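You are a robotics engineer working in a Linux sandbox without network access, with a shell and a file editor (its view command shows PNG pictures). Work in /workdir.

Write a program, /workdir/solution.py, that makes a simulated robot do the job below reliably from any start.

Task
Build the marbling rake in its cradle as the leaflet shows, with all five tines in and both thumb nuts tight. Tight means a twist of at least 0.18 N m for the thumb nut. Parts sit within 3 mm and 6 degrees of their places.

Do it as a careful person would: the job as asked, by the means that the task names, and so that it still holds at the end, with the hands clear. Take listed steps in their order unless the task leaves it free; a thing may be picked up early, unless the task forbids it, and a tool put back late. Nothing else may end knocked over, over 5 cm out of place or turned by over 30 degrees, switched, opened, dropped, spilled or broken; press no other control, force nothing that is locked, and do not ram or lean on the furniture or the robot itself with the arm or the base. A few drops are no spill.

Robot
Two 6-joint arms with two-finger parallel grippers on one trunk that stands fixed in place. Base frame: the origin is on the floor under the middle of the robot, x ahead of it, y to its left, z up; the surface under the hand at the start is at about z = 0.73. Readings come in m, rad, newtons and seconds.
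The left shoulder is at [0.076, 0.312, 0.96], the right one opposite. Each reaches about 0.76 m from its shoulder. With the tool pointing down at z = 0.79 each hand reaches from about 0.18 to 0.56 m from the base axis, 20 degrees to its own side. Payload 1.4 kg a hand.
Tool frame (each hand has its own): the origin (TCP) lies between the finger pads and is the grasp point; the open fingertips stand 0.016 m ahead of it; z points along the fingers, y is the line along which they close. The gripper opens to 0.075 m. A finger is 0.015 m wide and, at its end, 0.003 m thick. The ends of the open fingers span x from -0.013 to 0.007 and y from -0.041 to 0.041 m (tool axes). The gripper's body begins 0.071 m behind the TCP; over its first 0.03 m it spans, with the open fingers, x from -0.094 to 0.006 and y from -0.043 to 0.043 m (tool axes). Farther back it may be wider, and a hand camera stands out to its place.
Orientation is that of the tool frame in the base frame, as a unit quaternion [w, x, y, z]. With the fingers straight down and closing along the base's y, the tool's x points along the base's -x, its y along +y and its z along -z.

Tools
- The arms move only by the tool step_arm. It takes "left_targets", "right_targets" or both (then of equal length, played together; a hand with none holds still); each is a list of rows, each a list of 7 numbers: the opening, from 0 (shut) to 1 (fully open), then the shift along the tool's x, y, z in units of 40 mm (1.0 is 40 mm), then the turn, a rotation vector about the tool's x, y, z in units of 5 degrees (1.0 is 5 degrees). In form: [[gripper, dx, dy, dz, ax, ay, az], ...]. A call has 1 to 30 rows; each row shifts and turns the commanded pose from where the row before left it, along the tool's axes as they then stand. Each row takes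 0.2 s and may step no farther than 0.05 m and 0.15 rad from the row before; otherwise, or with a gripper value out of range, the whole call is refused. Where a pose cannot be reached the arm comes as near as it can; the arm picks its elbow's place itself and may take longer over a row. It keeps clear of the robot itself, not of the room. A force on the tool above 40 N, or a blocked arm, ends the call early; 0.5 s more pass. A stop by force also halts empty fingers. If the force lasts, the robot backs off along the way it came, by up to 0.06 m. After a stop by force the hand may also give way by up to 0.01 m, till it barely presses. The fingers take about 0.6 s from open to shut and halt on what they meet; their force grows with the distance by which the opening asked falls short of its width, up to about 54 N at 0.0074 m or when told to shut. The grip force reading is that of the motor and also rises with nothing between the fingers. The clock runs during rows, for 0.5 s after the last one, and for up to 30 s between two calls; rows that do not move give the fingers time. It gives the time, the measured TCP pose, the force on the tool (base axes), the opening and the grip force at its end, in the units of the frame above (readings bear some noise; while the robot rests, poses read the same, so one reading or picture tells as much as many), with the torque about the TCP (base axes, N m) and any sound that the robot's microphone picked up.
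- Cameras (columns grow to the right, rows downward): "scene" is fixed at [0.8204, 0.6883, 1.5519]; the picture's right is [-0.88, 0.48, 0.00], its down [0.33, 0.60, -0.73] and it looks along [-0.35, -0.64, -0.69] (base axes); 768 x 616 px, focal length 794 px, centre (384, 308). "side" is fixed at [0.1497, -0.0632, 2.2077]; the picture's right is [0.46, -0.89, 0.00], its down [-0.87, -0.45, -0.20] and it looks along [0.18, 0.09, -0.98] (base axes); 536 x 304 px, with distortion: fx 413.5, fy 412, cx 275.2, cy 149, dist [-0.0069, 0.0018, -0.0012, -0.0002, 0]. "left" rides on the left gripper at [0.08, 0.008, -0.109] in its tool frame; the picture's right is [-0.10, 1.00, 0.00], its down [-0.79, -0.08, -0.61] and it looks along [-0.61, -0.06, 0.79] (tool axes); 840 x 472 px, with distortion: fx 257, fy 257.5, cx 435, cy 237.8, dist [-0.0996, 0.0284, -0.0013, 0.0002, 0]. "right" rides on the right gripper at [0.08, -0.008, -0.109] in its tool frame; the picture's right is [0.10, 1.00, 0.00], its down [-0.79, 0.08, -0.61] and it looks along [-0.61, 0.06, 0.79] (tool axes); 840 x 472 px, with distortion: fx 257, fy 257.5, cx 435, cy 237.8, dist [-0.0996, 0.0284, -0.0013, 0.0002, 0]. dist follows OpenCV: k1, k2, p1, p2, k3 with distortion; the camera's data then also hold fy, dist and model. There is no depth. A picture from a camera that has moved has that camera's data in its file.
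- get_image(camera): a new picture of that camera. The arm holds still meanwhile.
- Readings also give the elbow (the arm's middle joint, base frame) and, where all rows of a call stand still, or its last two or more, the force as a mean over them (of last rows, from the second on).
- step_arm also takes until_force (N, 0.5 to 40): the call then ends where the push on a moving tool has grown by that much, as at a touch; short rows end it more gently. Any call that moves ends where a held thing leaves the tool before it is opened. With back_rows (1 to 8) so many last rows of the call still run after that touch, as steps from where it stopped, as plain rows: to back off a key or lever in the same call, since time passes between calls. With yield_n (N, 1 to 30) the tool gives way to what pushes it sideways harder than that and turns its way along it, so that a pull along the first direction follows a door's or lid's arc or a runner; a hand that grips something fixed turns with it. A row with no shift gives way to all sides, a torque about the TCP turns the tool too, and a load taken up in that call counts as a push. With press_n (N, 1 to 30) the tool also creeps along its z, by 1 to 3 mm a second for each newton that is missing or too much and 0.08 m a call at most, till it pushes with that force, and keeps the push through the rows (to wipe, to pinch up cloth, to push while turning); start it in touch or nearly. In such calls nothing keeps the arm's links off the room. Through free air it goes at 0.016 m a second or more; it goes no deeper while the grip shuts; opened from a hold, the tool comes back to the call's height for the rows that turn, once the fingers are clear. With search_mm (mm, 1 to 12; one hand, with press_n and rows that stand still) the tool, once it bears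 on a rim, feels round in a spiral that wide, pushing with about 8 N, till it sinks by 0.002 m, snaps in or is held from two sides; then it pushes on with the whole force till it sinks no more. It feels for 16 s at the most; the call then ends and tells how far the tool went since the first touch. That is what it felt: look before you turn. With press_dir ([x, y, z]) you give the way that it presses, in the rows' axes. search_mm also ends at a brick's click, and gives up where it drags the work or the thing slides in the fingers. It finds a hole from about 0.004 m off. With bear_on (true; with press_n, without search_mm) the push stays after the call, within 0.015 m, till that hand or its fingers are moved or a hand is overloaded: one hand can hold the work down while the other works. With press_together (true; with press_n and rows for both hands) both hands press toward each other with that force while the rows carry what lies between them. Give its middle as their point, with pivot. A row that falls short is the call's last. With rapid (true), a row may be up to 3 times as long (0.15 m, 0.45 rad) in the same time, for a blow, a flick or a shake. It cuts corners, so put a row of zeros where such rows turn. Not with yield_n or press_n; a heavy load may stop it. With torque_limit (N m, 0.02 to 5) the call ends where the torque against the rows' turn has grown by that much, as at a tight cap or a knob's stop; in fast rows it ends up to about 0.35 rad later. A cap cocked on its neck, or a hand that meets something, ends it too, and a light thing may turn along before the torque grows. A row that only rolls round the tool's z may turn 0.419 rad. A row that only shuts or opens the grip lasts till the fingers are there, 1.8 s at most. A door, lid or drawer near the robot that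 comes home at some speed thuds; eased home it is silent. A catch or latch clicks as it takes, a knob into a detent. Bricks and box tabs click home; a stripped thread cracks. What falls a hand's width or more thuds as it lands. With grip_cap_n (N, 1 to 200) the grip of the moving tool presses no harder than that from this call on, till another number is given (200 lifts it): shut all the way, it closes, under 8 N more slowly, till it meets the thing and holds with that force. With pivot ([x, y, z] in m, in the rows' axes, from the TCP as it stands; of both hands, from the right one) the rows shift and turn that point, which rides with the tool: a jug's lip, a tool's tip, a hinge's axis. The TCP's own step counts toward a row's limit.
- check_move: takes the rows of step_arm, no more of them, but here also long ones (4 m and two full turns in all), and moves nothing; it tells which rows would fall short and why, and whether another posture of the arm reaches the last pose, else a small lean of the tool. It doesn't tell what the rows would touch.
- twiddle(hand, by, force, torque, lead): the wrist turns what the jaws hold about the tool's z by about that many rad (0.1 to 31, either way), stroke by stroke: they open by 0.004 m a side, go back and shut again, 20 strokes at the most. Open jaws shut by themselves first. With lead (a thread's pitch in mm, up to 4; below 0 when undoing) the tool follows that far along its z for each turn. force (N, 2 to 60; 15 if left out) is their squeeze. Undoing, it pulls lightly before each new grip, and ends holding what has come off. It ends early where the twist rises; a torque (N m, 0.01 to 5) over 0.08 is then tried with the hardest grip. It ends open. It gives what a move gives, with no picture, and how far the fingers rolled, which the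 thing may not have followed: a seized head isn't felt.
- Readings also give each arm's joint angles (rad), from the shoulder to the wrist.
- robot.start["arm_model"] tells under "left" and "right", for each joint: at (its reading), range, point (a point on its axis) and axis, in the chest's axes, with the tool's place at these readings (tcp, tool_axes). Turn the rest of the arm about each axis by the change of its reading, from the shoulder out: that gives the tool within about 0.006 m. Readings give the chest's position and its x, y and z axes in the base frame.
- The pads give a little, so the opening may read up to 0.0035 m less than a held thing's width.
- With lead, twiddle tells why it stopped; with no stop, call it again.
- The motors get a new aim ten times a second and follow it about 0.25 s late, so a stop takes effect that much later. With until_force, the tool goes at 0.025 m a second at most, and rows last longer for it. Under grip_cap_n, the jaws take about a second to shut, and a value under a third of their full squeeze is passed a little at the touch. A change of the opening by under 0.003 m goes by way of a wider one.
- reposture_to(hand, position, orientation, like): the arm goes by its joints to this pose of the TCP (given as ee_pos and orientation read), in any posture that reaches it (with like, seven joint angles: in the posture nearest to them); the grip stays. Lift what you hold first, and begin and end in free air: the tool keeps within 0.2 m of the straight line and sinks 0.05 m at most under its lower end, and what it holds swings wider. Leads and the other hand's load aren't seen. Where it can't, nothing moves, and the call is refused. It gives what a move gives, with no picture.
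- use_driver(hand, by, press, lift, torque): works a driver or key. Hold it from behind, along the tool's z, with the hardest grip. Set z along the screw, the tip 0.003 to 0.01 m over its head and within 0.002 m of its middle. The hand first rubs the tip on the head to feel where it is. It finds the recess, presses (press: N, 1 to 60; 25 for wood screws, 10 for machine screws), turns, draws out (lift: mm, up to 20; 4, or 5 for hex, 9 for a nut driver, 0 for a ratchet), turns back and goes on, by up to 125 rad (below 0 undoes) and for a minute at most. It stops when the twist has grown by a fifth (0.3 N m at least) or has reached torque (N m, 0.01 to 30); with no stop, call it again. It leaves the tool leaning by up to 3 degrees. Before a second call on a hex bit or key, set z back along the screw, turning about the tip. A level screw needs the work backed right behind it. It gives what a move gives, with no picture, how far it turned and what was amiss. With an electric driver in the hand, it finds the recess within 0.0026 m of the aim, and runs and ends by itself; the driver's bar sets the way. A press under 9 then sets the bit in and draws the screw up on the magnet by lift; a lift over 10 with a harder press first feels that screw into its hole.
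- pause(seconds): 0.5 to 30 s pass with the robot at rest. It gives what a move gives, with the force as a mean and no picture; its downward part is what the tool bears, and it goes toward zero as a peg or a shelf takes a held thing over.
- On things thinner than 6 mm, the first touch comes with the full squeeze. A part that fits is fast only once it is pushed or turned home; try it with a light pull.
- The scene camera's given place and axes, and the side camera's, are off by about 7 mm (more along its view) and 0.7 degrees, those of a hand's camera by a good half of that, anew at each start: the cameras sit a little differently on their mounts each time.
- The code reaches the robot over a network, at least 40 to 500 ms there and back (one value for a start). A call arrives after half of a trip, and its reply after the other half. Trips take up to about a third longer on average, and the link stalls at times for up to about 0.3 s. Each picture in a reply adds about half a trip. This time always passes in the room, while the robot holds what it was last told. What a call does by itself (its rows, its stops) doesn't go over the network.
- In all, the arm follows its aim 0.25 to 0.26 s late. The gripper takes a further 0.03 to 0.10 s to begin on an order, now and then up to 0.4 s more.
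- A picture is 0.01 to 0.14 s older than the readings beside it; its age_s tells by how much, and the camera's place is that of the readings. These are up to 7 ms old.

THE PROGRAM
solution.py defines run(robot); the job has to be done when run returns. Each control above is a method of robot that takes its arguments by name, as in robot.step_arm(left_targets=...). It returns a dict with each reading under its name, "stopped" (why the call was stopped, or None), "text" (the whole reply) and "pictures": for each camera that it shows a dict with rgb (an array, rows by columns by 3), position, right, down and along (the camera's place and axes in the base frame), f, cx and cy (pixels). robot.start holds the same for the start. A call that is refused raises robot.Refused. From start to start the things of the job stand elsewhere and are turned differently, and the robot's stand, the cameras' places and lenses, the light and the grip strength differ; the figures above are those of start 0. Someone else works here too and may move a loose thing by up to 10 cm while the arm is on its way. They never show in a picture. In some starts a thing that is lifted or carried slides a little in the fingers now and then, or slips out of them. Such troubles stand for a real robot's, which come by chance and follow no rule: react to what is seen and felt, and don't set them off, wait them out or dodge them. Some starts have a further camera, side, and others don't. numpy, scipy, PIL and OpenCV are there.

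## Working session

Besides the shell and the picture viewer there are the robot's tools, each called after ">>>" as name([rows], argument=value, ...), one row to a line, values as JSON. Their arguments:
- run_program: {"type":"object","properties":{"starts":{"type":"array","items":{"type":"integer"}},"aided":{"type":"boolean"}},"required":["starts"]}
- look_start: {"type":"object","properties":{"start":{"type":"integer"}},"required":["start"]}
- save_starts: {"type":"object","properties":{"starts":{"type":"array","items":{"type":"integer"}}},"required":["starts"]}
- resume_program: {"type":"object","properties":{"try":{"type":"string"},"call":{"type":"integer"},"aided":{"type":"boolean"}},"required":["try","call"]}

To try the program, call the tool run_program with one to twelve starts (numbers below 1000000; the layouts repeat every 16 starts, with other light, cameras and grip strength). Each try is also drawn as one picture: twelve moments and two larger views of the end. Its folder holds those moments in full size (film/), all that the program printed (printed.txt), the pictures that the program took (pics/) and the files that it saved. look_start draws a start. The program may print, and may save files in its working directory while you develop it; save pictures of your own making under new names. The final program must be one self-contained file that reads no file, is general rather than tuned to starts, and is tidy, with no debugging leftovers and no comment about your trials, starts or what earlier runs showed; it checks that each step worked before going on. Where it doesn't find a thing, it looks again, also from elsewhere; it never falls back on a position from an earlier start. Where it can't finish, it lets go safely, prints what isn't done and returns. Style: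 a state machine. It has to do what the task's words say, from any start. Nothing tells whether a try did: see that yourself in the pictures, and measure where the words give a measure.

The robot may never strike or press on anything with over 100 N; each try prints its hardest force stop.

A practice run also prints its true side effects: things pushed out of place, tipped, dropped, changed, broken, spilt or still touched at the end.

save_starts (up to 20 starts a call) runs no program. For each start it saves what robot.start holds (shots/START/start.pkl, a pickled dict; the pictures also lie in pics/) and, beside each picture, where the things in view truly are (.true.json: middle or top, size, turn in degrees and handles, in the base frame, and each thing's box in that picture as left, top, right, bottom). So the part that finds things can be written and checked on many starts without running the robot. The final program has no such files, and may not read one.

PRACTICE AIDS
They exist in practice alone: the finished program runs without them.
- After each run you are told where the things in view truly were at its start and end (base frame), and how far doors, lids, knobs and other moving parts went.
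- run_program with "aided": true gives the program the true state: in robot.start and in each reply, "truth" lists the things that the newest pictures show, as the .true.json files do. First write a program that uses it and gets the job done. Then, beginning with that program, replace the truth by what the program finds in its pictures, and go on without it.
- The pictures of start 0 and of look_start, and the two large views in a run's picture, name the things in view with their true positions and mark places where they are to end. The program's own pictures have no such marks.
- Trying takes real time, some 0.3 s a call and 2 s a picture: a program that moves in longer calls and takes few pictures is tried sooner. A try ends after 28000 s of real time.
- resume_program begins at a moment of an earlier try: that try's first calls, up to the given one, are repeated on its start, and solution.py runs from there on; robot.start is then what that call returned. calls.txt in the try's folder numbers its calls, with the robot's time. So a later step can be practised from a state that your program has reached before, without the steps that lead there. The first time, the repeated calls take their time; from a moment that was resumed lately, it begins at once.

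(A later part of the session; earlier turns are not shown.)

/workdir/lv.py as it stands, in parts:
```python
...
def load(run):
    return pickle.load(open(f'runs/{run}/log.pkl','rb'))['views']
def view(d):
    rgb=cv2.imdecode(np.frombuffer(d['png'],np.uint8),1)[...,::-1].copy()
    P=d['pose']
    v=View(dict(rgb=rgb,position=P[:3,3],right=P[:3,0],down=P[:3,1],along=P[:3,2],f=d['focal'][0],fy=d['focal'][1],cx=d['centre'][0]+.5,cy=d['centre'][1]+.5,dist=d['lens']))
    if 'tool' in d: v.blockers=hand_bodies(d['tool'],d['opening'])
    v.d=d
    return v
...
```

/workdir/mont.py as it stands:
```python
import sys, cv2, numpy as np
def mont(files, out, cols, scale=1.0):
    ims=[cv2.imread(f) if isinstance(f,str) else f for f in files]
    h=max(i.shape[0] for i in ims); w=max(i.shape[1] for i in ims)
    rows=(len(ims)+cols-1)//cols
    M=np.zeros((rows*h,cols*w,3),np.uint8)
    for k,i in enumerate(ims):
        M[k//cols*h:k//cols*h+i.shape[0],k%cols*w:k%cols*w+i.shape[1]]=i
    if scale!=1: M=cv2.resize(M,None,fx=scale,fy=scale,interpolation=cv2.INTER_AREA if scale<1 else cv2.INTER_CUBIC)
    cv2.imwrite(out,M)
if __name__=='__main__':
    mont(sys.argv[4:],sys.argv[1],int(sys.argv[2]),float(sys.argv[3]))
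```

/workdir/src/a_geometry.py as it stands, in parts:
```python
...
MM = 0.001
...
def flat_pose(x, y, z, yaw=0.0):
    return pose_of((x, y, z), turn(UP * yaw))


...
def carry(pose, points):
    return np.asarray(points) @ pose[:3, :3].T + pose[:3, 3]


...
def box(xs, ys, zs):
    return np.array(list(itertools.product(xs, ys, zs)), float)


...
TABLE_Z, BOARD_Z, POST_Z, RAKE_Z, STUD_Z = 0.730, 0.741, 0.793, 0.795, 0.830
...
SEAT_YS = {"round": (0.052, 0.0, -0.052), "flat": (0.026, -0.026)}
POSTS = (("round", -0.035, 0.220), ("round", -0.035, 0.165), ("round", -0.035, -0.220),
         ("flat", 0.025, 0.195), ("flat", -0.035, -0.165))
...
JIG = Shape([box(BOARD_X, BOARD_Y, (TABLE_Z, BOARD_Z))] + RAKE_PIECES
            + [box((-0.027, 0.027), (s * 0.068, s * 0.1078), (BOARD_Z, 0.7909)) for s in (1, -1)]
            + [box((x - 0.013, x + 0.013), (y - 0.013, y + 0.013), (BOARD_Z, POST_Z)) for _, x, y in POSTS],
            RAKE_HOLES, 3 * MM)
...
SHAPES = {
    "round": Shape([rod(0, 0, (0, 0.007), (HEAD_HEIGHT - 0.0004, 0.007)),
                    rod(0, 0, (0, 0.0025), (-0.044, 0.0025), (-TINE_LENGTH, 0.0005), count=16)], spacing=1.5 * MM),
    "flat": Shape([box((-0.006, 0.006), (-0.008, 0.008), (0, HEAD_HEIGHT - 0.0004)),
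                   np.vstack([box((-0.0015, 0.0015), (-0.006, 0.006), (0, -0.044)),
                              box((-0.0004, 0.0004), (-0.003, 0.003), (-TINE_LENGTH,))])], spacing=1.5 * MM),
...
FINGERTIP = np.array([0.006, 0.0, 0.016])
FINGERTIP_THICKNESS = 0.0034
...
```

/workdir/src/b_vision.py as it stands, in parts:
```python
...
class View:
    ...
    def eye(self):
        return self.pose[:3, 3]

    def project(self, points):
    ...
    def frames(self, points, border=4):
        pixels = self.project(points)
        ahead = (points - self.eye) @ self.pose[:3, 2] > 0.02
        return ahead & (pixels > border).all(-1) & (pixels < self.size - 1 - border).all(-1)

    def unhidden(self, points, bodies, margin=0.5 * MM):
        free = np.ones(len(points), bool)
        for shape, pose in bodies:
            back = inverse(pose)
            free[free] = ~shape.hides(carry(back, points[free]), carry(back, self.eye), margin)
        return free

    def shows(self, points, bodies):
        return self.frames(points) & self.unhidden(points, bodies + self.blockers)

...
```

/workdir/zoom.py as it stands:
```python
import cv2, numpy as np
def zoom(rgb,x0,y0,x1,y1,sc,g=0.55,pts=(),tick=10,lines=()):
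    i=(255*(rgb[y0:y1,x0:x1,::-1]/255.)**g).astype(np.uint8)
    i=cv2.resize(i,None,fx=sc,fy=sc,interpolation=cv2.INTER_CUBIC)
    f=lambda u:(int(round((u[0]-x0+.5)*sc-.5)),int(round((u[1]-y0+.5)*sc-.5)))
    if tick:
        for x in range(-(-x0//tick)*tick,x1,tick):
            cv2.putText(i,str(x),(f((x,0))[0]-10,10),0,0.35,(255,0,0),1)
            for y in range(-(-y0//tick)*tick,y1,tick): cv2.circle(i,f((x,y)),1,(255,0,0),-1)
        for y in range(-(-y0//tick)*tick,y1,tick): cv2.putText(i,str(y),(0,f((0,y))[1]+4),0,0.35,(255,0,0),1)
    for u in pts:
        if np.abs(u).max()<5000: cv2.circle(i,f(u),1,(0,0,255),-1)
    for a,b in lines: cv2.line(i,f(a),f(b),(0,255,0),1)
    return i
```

View /workdir/v/tips.png

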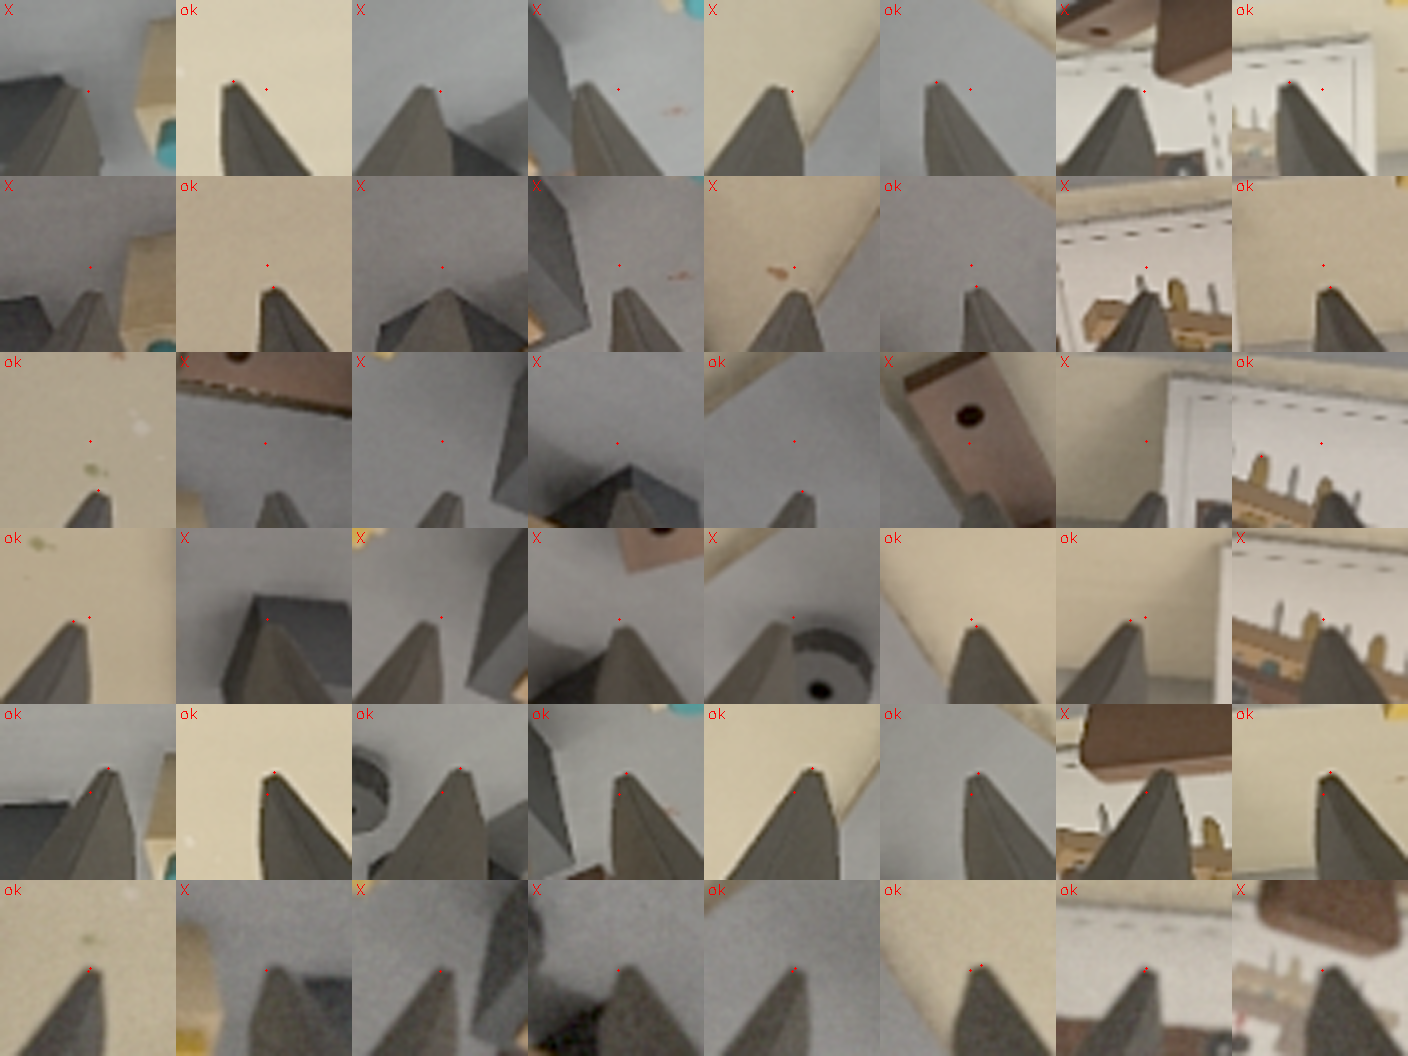

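```bash
cd /workdir && cat > t13.py <<'E'
from lv import *
import glob
def tip_px(image, expected, ratio=1.3):
    zoom, (left, top) = 8, expected.round().astype(int) - 22
    patch = image[top:top + 44, left:left + 44]
    patch = cv2.resize(patch, None, fx=zoom, fy=zoom, interpolation=cv2.INTER_CUBIC)
    dark, bright = np.percentile(patch, 3), np.median(patch[:len(patch) // 2])
    _, labels, stats, _ = cv2.connectedComponentsWithStats((patch < (dark + bright) / 2).astype(np.uint8))
    if bright < ratio * dark or len(stats) < 2:
        return None
    rows, columns = np.nonzero(labels == 1 + stats[1:, cv2.CC_STAT_AREA].argmax())
    tip, lower = (columns[rows == rows.min() + int(depth * zoom)] for depth in (1.5, 7))
    if rows.min() < zoom or not 2 * zoom < len(tip) < 7 * zoom or not 5 * zoom < len(lower) < 13 * zoom:
        return None
    return (np.array([tip.mean(), rows.min() - 0.5]) + 0.5) / zoom - 0.5 + [left, top]
ims=[]
for run in sorted(glob.glob('runs/013*')+glob.glob('runs/009*')):
    run=run[5:]
    for side in ('left','right'):
        ds=[d for d in load(run) if d.get('side')==side][:4]
        if not ds: continue
        vs=[view(d) for d in ds]
        v=vs[0]; v.pose=ds[0]['mount']
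        across=np.array([0,ds[0]['opening']+FINGERTIP_THICKNESS,0])
        g=np.array([x.rgb.astype(np.float32).mean(2) for x in vs])
        out=[]
        for s in (-0.99,0.99):
            e=v.project(FINGERTIP+s*across/2)
            single=[tip_px(x,e,1.6) for x in g]; single=[p for p in single if p is not None]
            m=tip_px(g.max(0),e); mean=tip_px(g.mean(0),e)
            ref=np.median(single,0) if single else m
            out+=[len(single), np.ptp(single,axis=0) if single else None, None if m is None else m-ref, None if mean is None else mean-ref,'|']
            l,t=e.round().astype(int)-22
            ims.append(cv2.cvtColor(cv2.resize(g.max(0)[t:t+44,l:l+44],None,fx=2,fy=2).astype(np.uint8),cv2.COLOR_GRAY2BGR))
        print(run,side[0],*out)
mont(ims,'v/tips.png',12)
E
python t13.py; ls runs/013_start23 runs/013_start23/pics | head -40
```

```text
009_start0 l 3 [0.06 0.  ] [-0.06  0.  ] [0. 0.] | 4 [0.06 0.12] [-0.03 -0.12] [0.03 0.  ] |
009_start0 r 3 [0.12 0.12] [0.06 0.  ] [0.06 0.  ] | 1 [0. 0.] [0. 0.] [0. 0.] |
009_start1 l 3 [0.25 0.12] [0.06 0.  ] [0.12 0.  ] | 3 [0.25 0.38] [0.12 0.  ] [0.12 0.  ] |
009_start1 r 3 [0.   0.38] [-0.06 -0.12] [0. 0.] | 2 [0.25 0.5 ] [0.12 0.38] [0.12 0.25] |
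009_start10 l 1 [0. 0.] [-0.31 -0.25] None | 3 [0.25 0.  ] [0. 0.] [0. 0.] |
009_start10 r 2 [0.06 0.25] [-0.03  0.12] [-0.03  0.12] | 1 [0. 0.] None None |
009_start4 l 1 [0. 0.] [-0.06  0.  ] [-0.12  0.  ] | 3 [0.19 0.12] [ 0.   -0.12] [0.   0.12] |
009_start4 r 3 [0.06 0.12] [0. 0.] [0. 0.] | 1 [0. 0.] [ 0.06 -0.25] [ 0.   -0.12] |
009_start5 l 2 [0.12 0.25] [0.06 0.12] [0. 0.] | 3 [0.31 0.12] [0. 0.] [0.   0.12] |
009_start5 r 2 [0.   0.12] [0.   0.06] [0.   0.06] | 1 [0. 0.] [ 0.19 -0.12] [ 0.19 -0.12] |
009_start9 l 2 [0.12 0.25] [ 0.06 -0.12] [-0.06 -0.38] | 3 [0.06 0.  ] [ 0.   -0.12] [0. 0.] |
009_start9 r 3 [0.06 0.12] [-0.06  0.  ] [-0.12  0.  ] | 2 [0.25 0.25] [0.06 0.  ] None |
013_start17 l 3 [0.19 0.12] [-0.06 -0.12] [-0.06 -0.12] | 3 [0.12 0.12] [ 0.   -0.12] [0. 0.] |
013_start17 r 3 [0.12 0.25] [ 0.06 -0.12] [0. 0.] | 2 [0.19 0.25] [0.34 0.38] None |
013_start18 l 3 [0.06 0.12] [ 0.06 -0.12] [0. 0.] | 4 [0.06 0.12] [ 0.06 -0.06] [ 0.   -0.06] |
013_start18 r 3 [0.12 0.12] [0.   0.12] [0.   0.12] | 2 [0.   0.38] [ 0.   -0.31] [ 0.   -0.19] |
013_start19 l 1 [0. 0.] [ 0.   -0.12] [-0.12 -0.12] | 2 [0.06 0.  ] [ 0.03 -0.12] [-0.03  0.12] |
013_start19 r 4 [0.25 0.25] [-0.06  0.  ] [0. 0.] | 3 [0.06 0.38] [0.06 0.12] [0.06 0.12] |
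013_start22 l 2 [0.25 0.12] [-0.06 -0.06] [ 0.   -0.19] | 3 [0.12 0.12] [ 0.   -0.12] [ 0.   -0.12] |
013_start22 r 3 [0.19 0.12] [-0.06 -0.12] [ 0.   -0.12] | 1 [0. 0.] [0.   0.12] None |
013_start23 l 0 None [0. 0.] [0.   0.12] | 3 [0.19 0.12] [ 0.   -0.12] [0. 0.] |
013_start24 l 1 [0. 0.] [-0.31  0.62] None | 3 [0.12 0.12] [0. 0.] [-0.06  0.  ] |
013_start24 r 2 [0.06 0.12] [-0.16 -0.06] [-0.16 -0.19] | 1 [0. 0.] [-0.12  0.12] None |
013_start26 l 0 None None None | 3 [0.25 0.12] [ 0.06 -0.12] [0. 0.] |
013_start29 l 1 [0. 0.] [ 0.   -0.25] [-0.06 -0.25] | 3 [0.38 0.12] [ 0.25 -0.12] [0.19 0.  ] |
013_start29 r 2 [0.06 0.12] [-0.03 -0.06] [ 0.03 -0.06] | 1 [0. 0.] [0.06 0.12] None |
013_start31 l 2 [0.12 0.25] [-0.06  0.  ] [ 0.   -0.12] | 3 [0.12 0.12] [0.06 0.  ] [0. 0.] |
013_start31 r 3 [0.19 0.12] [-0.06  0.  ] [0. 0.] | 1 [0. 0.] [-0.19  0.25] [-0.06  0.25] |
runs/013_start23:
calls.txt
dev.txt
film
film.png
log.pkl
pics
printed.txt
solution.py

runs/013_start23/pics:
000_left.json
000_left.png
000_right.json
000_right.png
000_scene.json
000_scene.png
000_side.json
000_side.png
003_left.json
003_left.png
005_left.json
005_left.png
008_left.json
008_left.png
010_left.json
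010_left.png
```

View /workdir/v/tips.png

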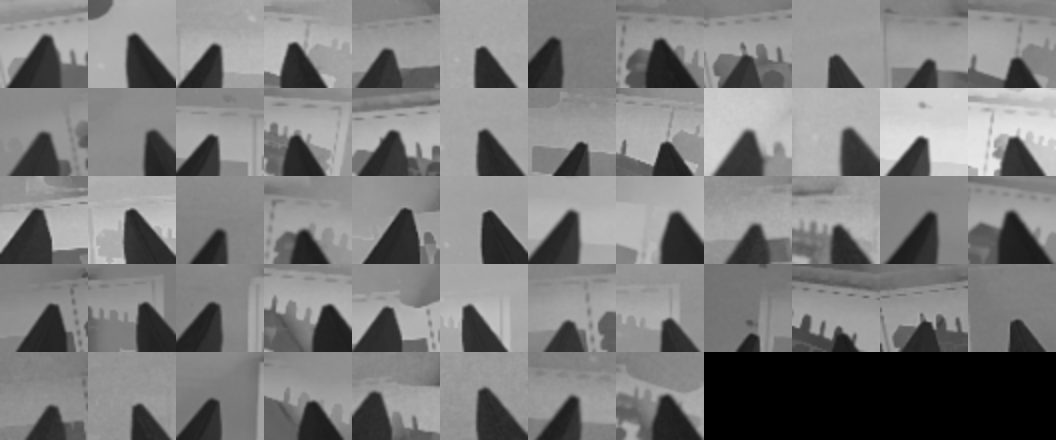

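```bash
cd /workdir && cat > t14.py <<'E'
from lv import *
import glob,json
exec(open('t13.py').read().split('ims=[]')[0].split('import glob')[1])
ims=[]
for run in sorted(glob.glob('runs/013*')+glob.glob('runs/009*')):
    run=run[5:]
    for side in ('left','right'):
        ds=[d for d in load(run) if d.get('side')==side][:4] or [d for d in load(run) if d.get('side')][:4]
        v=view(ds[0]); v.pose=ds[0]['mount']
        g=cv2.imread(f'runs/{run}/pics/000_{side}.png').astype(np.float32).mean(2)
        if ds[0]['side']!=side: continue
        across=np.array([0,ds[0]['opening']+FINGERTIP_THICKNESS,0])
        gs=np.array([view(d).rgb.astype(np.float32).mean(2) for d in ds])
        out=[]
        for s in (-0.99,0.99):
            e=v.project(FINGERTIP+s*across/2)
            p=tip_px(g,e,1.6); m=tip_px(gs.max(0),e)
            out.append('none' if p is None else ('only' if m is None else p-m))
            l,t=e.round().astype(int)-22
            ims.append(cv2.cvtColor(cv2.resize(g[t:t+44,l:l+44],None,fx=2,fy=2).astype(np.uint8),cv2.COLOR_GRAY2BGR))
        print(run,side[0],*out)
mont(ims,'v/tips.png',12)
E
python t14.py
```

```text
009_start0 l [ 0.   -0.12] [0.06 0.  ]
009_start0 r [-0.06 -0.12] [0. 0.]
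009_start1 l [-0.06  0.  ] [0. 0.]
009_start1 r [0. 0.] [ 0.06 -0.12]
009_start10 l [0.19 0.12] none
009_start10 r [ 0.   -0.38] none
009_start4 l [-0.12 -0.12] [0.   0.12]
009_start4 r [ 0.   -0.12] [0.06 0.25]
009_start5 l [-0.06 -0.12] none
009_start5 r [ 0.06 -0.5 ] none
009_start9 l [-0.06  0.  ] [-0.06  0.12]
009_start9 r [ 0.   -0.12] [0.12 0.12]
013_start17 l [-0.06  0.12] [0. 0.]
013_start17 r [-0.06  0.12] [-0.19 -0.12]
013_start18 l none [0. 0.]
013_start18 r none [0. 0.]
013_start19 l [ 0.   -0.12] [-0.06  0.  ]
013_start19 r none [ 0.   -0.12]
013_start22 l [-0.06  0.  ] [0.06 0.  ]
013_start22 r [-0.06  0.12] [-0.06 -0.12]
013_start23 l [0. 0.] none
013_start24 l [0. 0.] [0. 0.]
013_start24 r [0.19 0.  ] [18.19  8.62]
013_start26 l only none
013_start29 l [0. 0.] none
013_start29 r [0. 0.] none
013_start31 l [ 0.06 -0.12] [0. 0.]
013_start31 r [ 0.06 -0.12] [ 0.31 -0.25]
```

```bash
cd /workdir && cat > t15.py <<'E'
from lv import *
import sys
ds=load(sys.argv[1])
ims=[]
for k,d in enumerate(ds):
    v=view(d); im=v.rgb[...,::-1].copy()
    im=cv2.resize(im,(560,315),interpolation=cv2.INTER_AREA)
    cv2.putText(im,str(k),(3,14),0,0.5,(0,0,255),1); ims.append(im)
mont(ims[:15],'v/survey.png',3)
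E
python t15.py 013_start19; cat runs/013_start19/dev.txt | head -40
```

```text
2 l calibrate c2 0.86  [-5.8 -2.8  4. ] 
3 l calibrate c4 0.88  [-0.7  3.2 -1.1] 
4 l calibrate c6 0.76  [ 2.8 -0.4  1.2] 
5 l calibrate c8 0.85  [-2.1  0.1 -2.4] 
6 r calibrate c11 0.89  [-4.2 -5.6  8.7] 
7 r calibrate c13 0.93  [-0.4 -2.6 -2.3] 
8 r calibrate c15 0.85  [1.9 1.5 0.2] 
9 r calibrate c17 0.70  [-1.7  0.5 -1.1] 
10 r look_at c19 0.86  [-2.3 -3.4 -1. ] 
eye [-410.5 -508.3  907.4] 1.114245908
11 l look_at c22 0.72  [-1.7  2.3 -0.2] 
eye [-185.6  565.5  957.3] 0.7940920980000001
12 r look_at c25 0.91  [ 0.2  0.1 -1.1] 
eye [ -69.5 -449.7  904.1] 1.1140489870000003
13 l look_at c28 0.73  [ 0.4  0.  -1.6] 
handle eye [ 30.1 447.4 903.2] 0.39814486700000096
14 l look_at c31 0.79  [ 0.2 -1.7 -0.7] 
handle eye [ 70.3 192.7 939.7] 0.6904782280000017
15 l look_at c33 0.91  [ 0.   0.3 -0.1] 
nut eye [-46.8  29.6 959.1] 0.21849697899999931
16 r look_at c36 0.90  [-2.4 -0.3 -0.5] 
nut eye [  51.2 -149.5  925.1] 0.6698992620000013
17 r look_at c39 0.94  [ 0.3 -0.7 -1.2] 
nut eye [-42.5  48.4 987.8] 0.37014263699999894
18 l look_at c42 0.91  [1.2 0.5 1. ] 
nut eye [ -4.6 137.3 929.3] 0.34727104799999964
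```

View /workdir/v/survey.png

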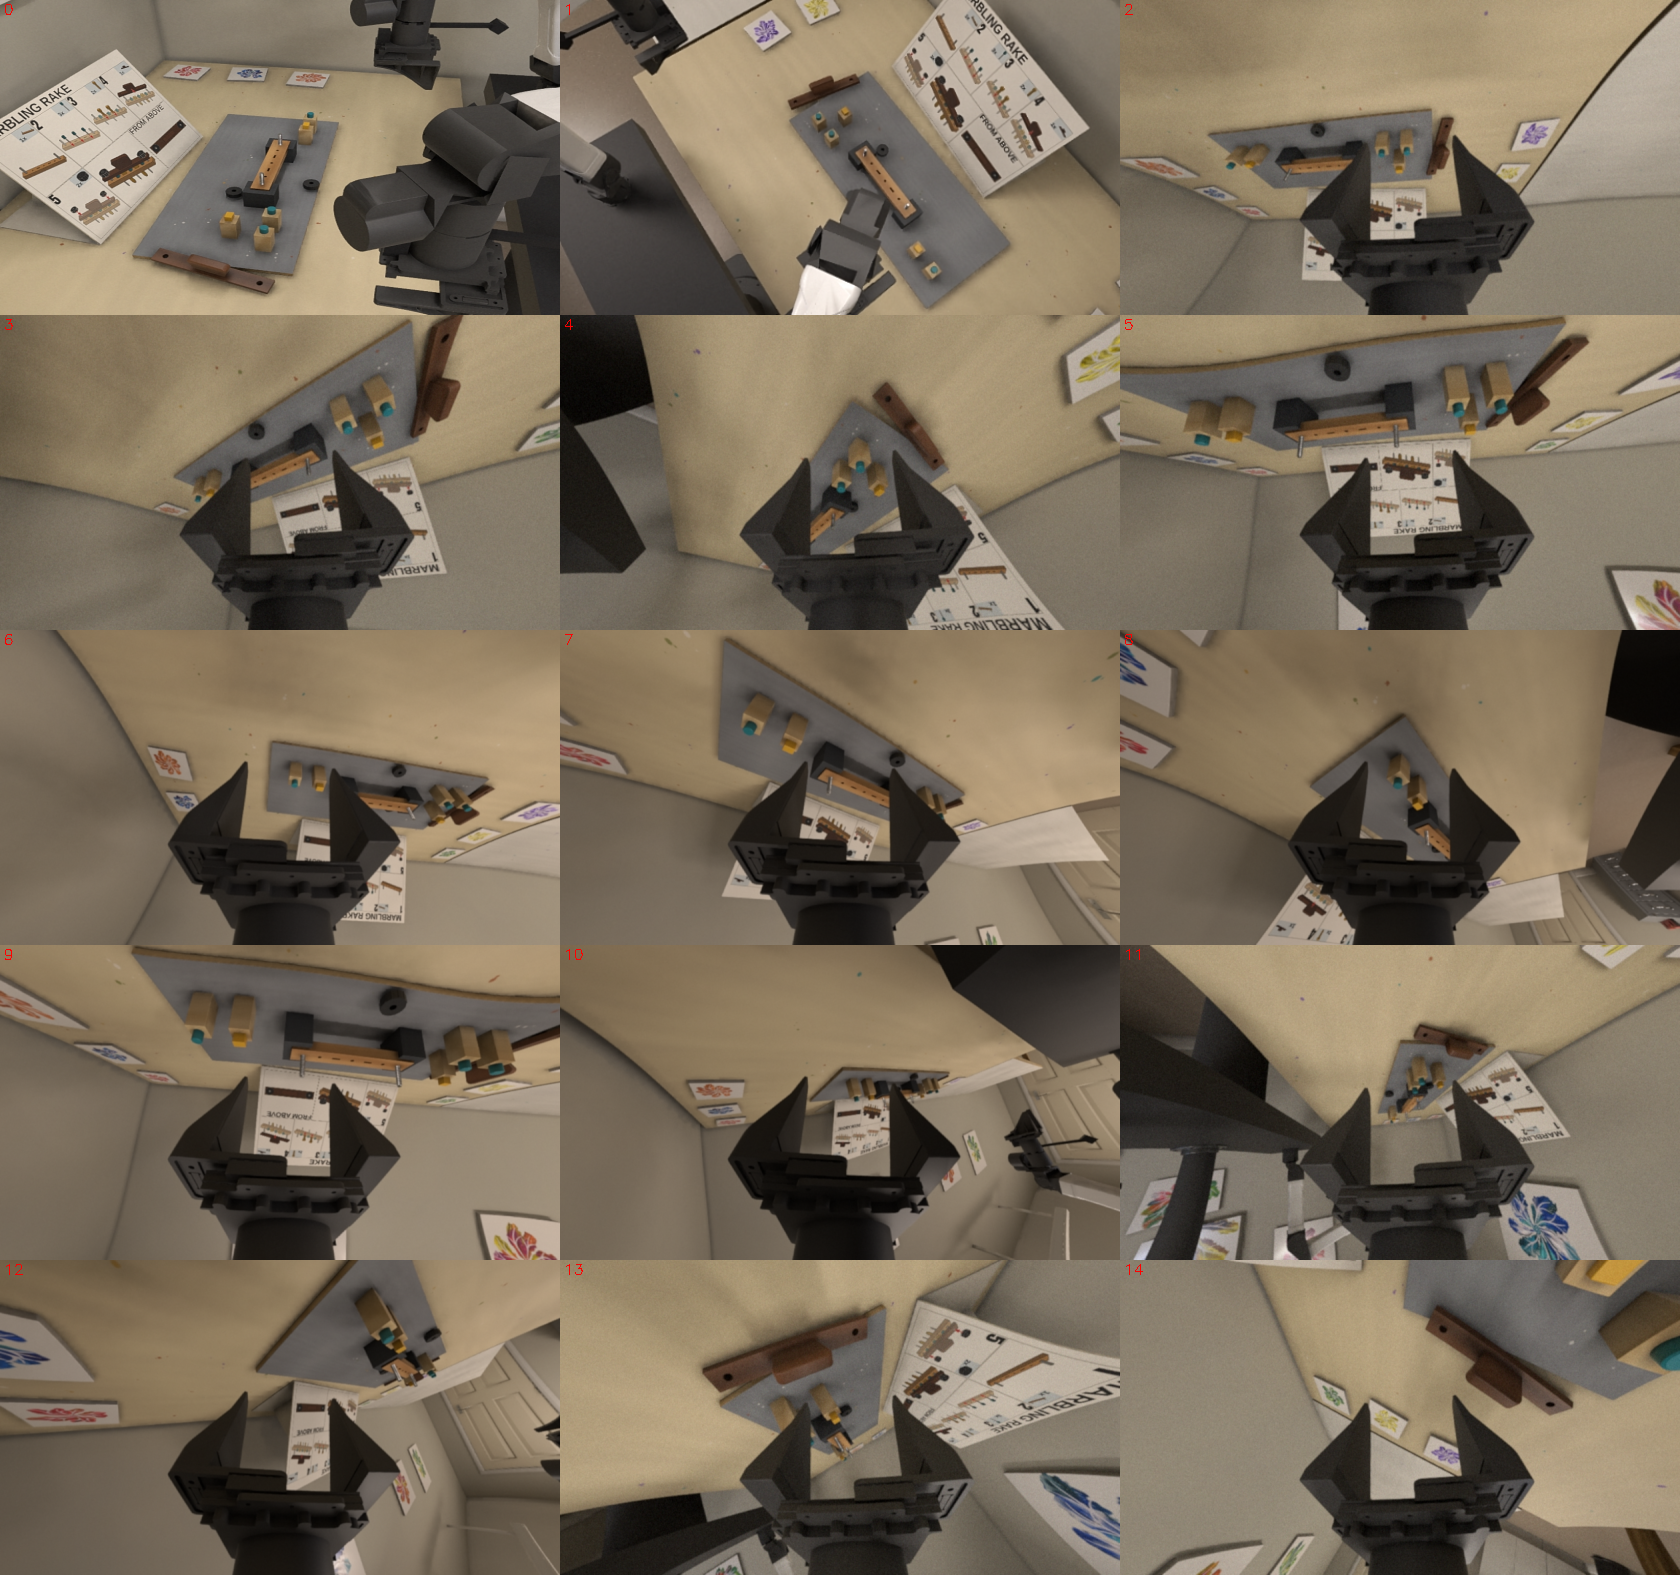

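```bash
cd /workdir && cat > t16.py <<'E'
from lv import *
import glob
from scipy.spatial import ConvexHull
def surface(shape,n=300,pieces=None):
    r=np.random.RandomState(0); P=[];N=[];A=[]
    for v in (pieces or shape.pieces):
        h=ConvexHull(v); t=v[h.simplices]
        P.append(t);N.append(h.equations[:,:3]);A.append(np.linalg.norm(np.cross(t[:,1]-t[:,0],t[:,2]-t[:,0]),axis=1))
    P,N,A=map(np.concatenate,(P,N,A))
    k=r.choice(len(A),n,p=A/A.sum()); w=r.dirichlet(np.ones(3),n)
    return (P[k]*w[...,None]).sum(1),N[k]
rows={}
for f in sorted(glob.glob('runs/013*/log.pkl')+glob.glob('runs/009*/log.pkl')):
    L=pickle.load(open(f,'rb'))
    truth=L.get('truth') or [p for p in L['views'][-1].get('parts',[]) if p[0] in('nut','handle')]
    tines=[(k,flat_pose(x,y,POST_Z)) for k,x,y in POSTS]
    for d in L['views'][:(19 if '013' in f else 8)]:
        v=view(d)
        if d['tag']!='fixed' and not d['placed']: continue
        known=[(SHAPES[k],p) for k,p in truth+tines]+[(JIG,np.eye(4))]
        def col(P):
            P=P[v.shows(P,known)] if False else P[v.frames(P)&v.unhidden(P,known,-0.3*MM)&v.unhidden(P,v.blockers,3*MM)]
            u=v.project(P).round().astype(int)
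            return v.rgb[u[:,1],u[:,0]].astype(float)+1
        g=box(np.arange(-.08,.15,.01),np.arange(-.27,.271,.01),(BOARD_Z,))
        b=col(g)
        if len(b)<30: continue
        ref=np.median(b,0)
        def add(name,c):
            if len(c)>10:
                l=np.log(c/ref); f3=np.c_[l.mean(1),l[:,0]-l[:,1],l[:,1]-l[:,2]]
                rows.setdefault(name,[]).append(np.percentile(f3,[10,50,90],axis=0).T.ravel())
        add('board',b)
        add('table',col(np.vstack([box(np.arange(-.25,-.11,.01),np.arange(-.3,.3,.01),(TABLE_Z,))])))
        for k,p in truth+tines:
            P,N=surface(SHAPES[k],300,SHAPES[k].pieces[:1] if k in SEAT_YS else None)
            P=carry(p,P);N=N@p[:3,:3].T; s=v.eye-P; s/=np.linalg.norm(s,axis=1,keepdims=True)
            if np.linalg.norm(v.eye-p[:3,3])/v.focal[0]<1.3*MM: add(k,col(P[(N*s).sum(1)>0.5]))
        add('rake',col(box(np.arange(-.012,.013,.004),np.arange(-.09,.09,.004),(RAKE_Z,))))
        add('post',col(np.vstack([box([x-.013],np.arange(-.009,.01,.004)+y,np.arange(.75,.788,.004)) for _,x,y in POSTS])))
        add('cradle',col(np.vstack([box([-.027],s*np.arange(.072,.104,.004),np.arange(.746,.788,.004)) for s in(1,-1)])))
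print('            lum 10/50/90      r-g 10/50/90      g-b 10/50/90')
for k,r in rows.items():
    r=np.array(r); print(k,len(r))
    for q in (3,50,97): print('   ',q,np.percentile(r,q,axis=0))
E
python t16.py
```

```text
            lum 10/50/90      r-g 10/50/90      g-b 10/50/90
board 171
    3 [-0.44 -0.    0.06 -0.03 -0.01  0.01 -0.03 -0.01  0.01]
    50 [-0.28  0.    0.1  -0.01  0.    0.02 -0.02 -0.    0.03]
    97 [-0.15  0.    0.19 -0.    0.01  0.04 -0.    0.01  0.05]
table 169
    3 [-0.82  0.21  0.31  0.02  0.07  0.08  0.03  0.18  0.2 ]
    50 [0.26 0.38 0.44 0.08 0.09 0.1  0.2  0.21 0.23]
    97 [0.4  0.5  0.61 0.09 0.11 0.13 0.22 0.23 0.25]
rake 167
    3 [-0.21 -0.06  0.09  0.18  0.23  0.26  0.24  0.32  0.35]
    50 [-0.1   0.01  0.17  0.25  0.3   0.33  0.37  0.44  0.49]
    97 [0.03 0.14 0.28 0.27 0.31 0.36 0.4  0.46 0.54]
post 153
    3 [-0.79 -0.44 -0.31  0.06  0.1   0.14  0.09  0.18  0.24]
    50 [-0.5  -0.17 -0.03  0.14  0.17  0.2   0.28  0.34  0.39]
    97 [-0.24  0.04  0.28  0.16  0.19  0.22  0.32  0.37  0.43]
cradle 151
    3 [-1.82 -1.44 -1.32 -0.11 -0.05 -0.02 -0.11 -0.06 -0.03]
    50 [-1.35 -1.13 -0.99 -0.06 -0.02  0.02 -0.06 -0.01  0.03]
    97 [-0.94 -0.68 -0.47 -0.01  0.03  0.1  -0.01  0.05  0.13]
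nut 69
    3 [-2.71 -1.43 -1.05 -0.06 -0.    0.02 -0.05 -0.    0.03]
    50 [-1.4  -0.83 -0.75 -0.02  0.02  0.08 -0.01  0.03  0.12]
    97 [-0.61 -0.46 -0.39  0.02  0.05  0.21  0.02  0.08  0.28]
round 161
    3 [-1.22 -0.89 -0.55 -1.04 -0.88 -0.55 -0.09 -0.06  0.  ]
    50 [-0.8  -0.35 -0.11 -0.92 -0.72 -0.28 -0.07 -0.03  0.12]
    97 [-0.36 -0.14  0.05 -0.69 -0.55  0.03  0.    0.08  0.32]
flat 109
    3 [-1.14 -0.74 -0.32  0.18  0.24  0.25  0.37  0.78  0.88]
    50 [-0.6  -0.2   0.11  0.22  0.27  0.33  0.55  1.08  1.37]
    97 [0.02 0.16 0.25 0.27 0.33 0.37 0.78 1.31 1.81]
handle 16
    3 [-1.67 -0.88 -0.46  0.05  0.24  0.3   0.05  0.17  0.22]
    50 [-0.85 -0.51 -0.3   0.21  0.28  0.36  0.14  0.22  0.32]
    97 [-0.48 -0.31 -0.17  0.27  0.37  0.47  0.21  0.33  0.6 ]
```

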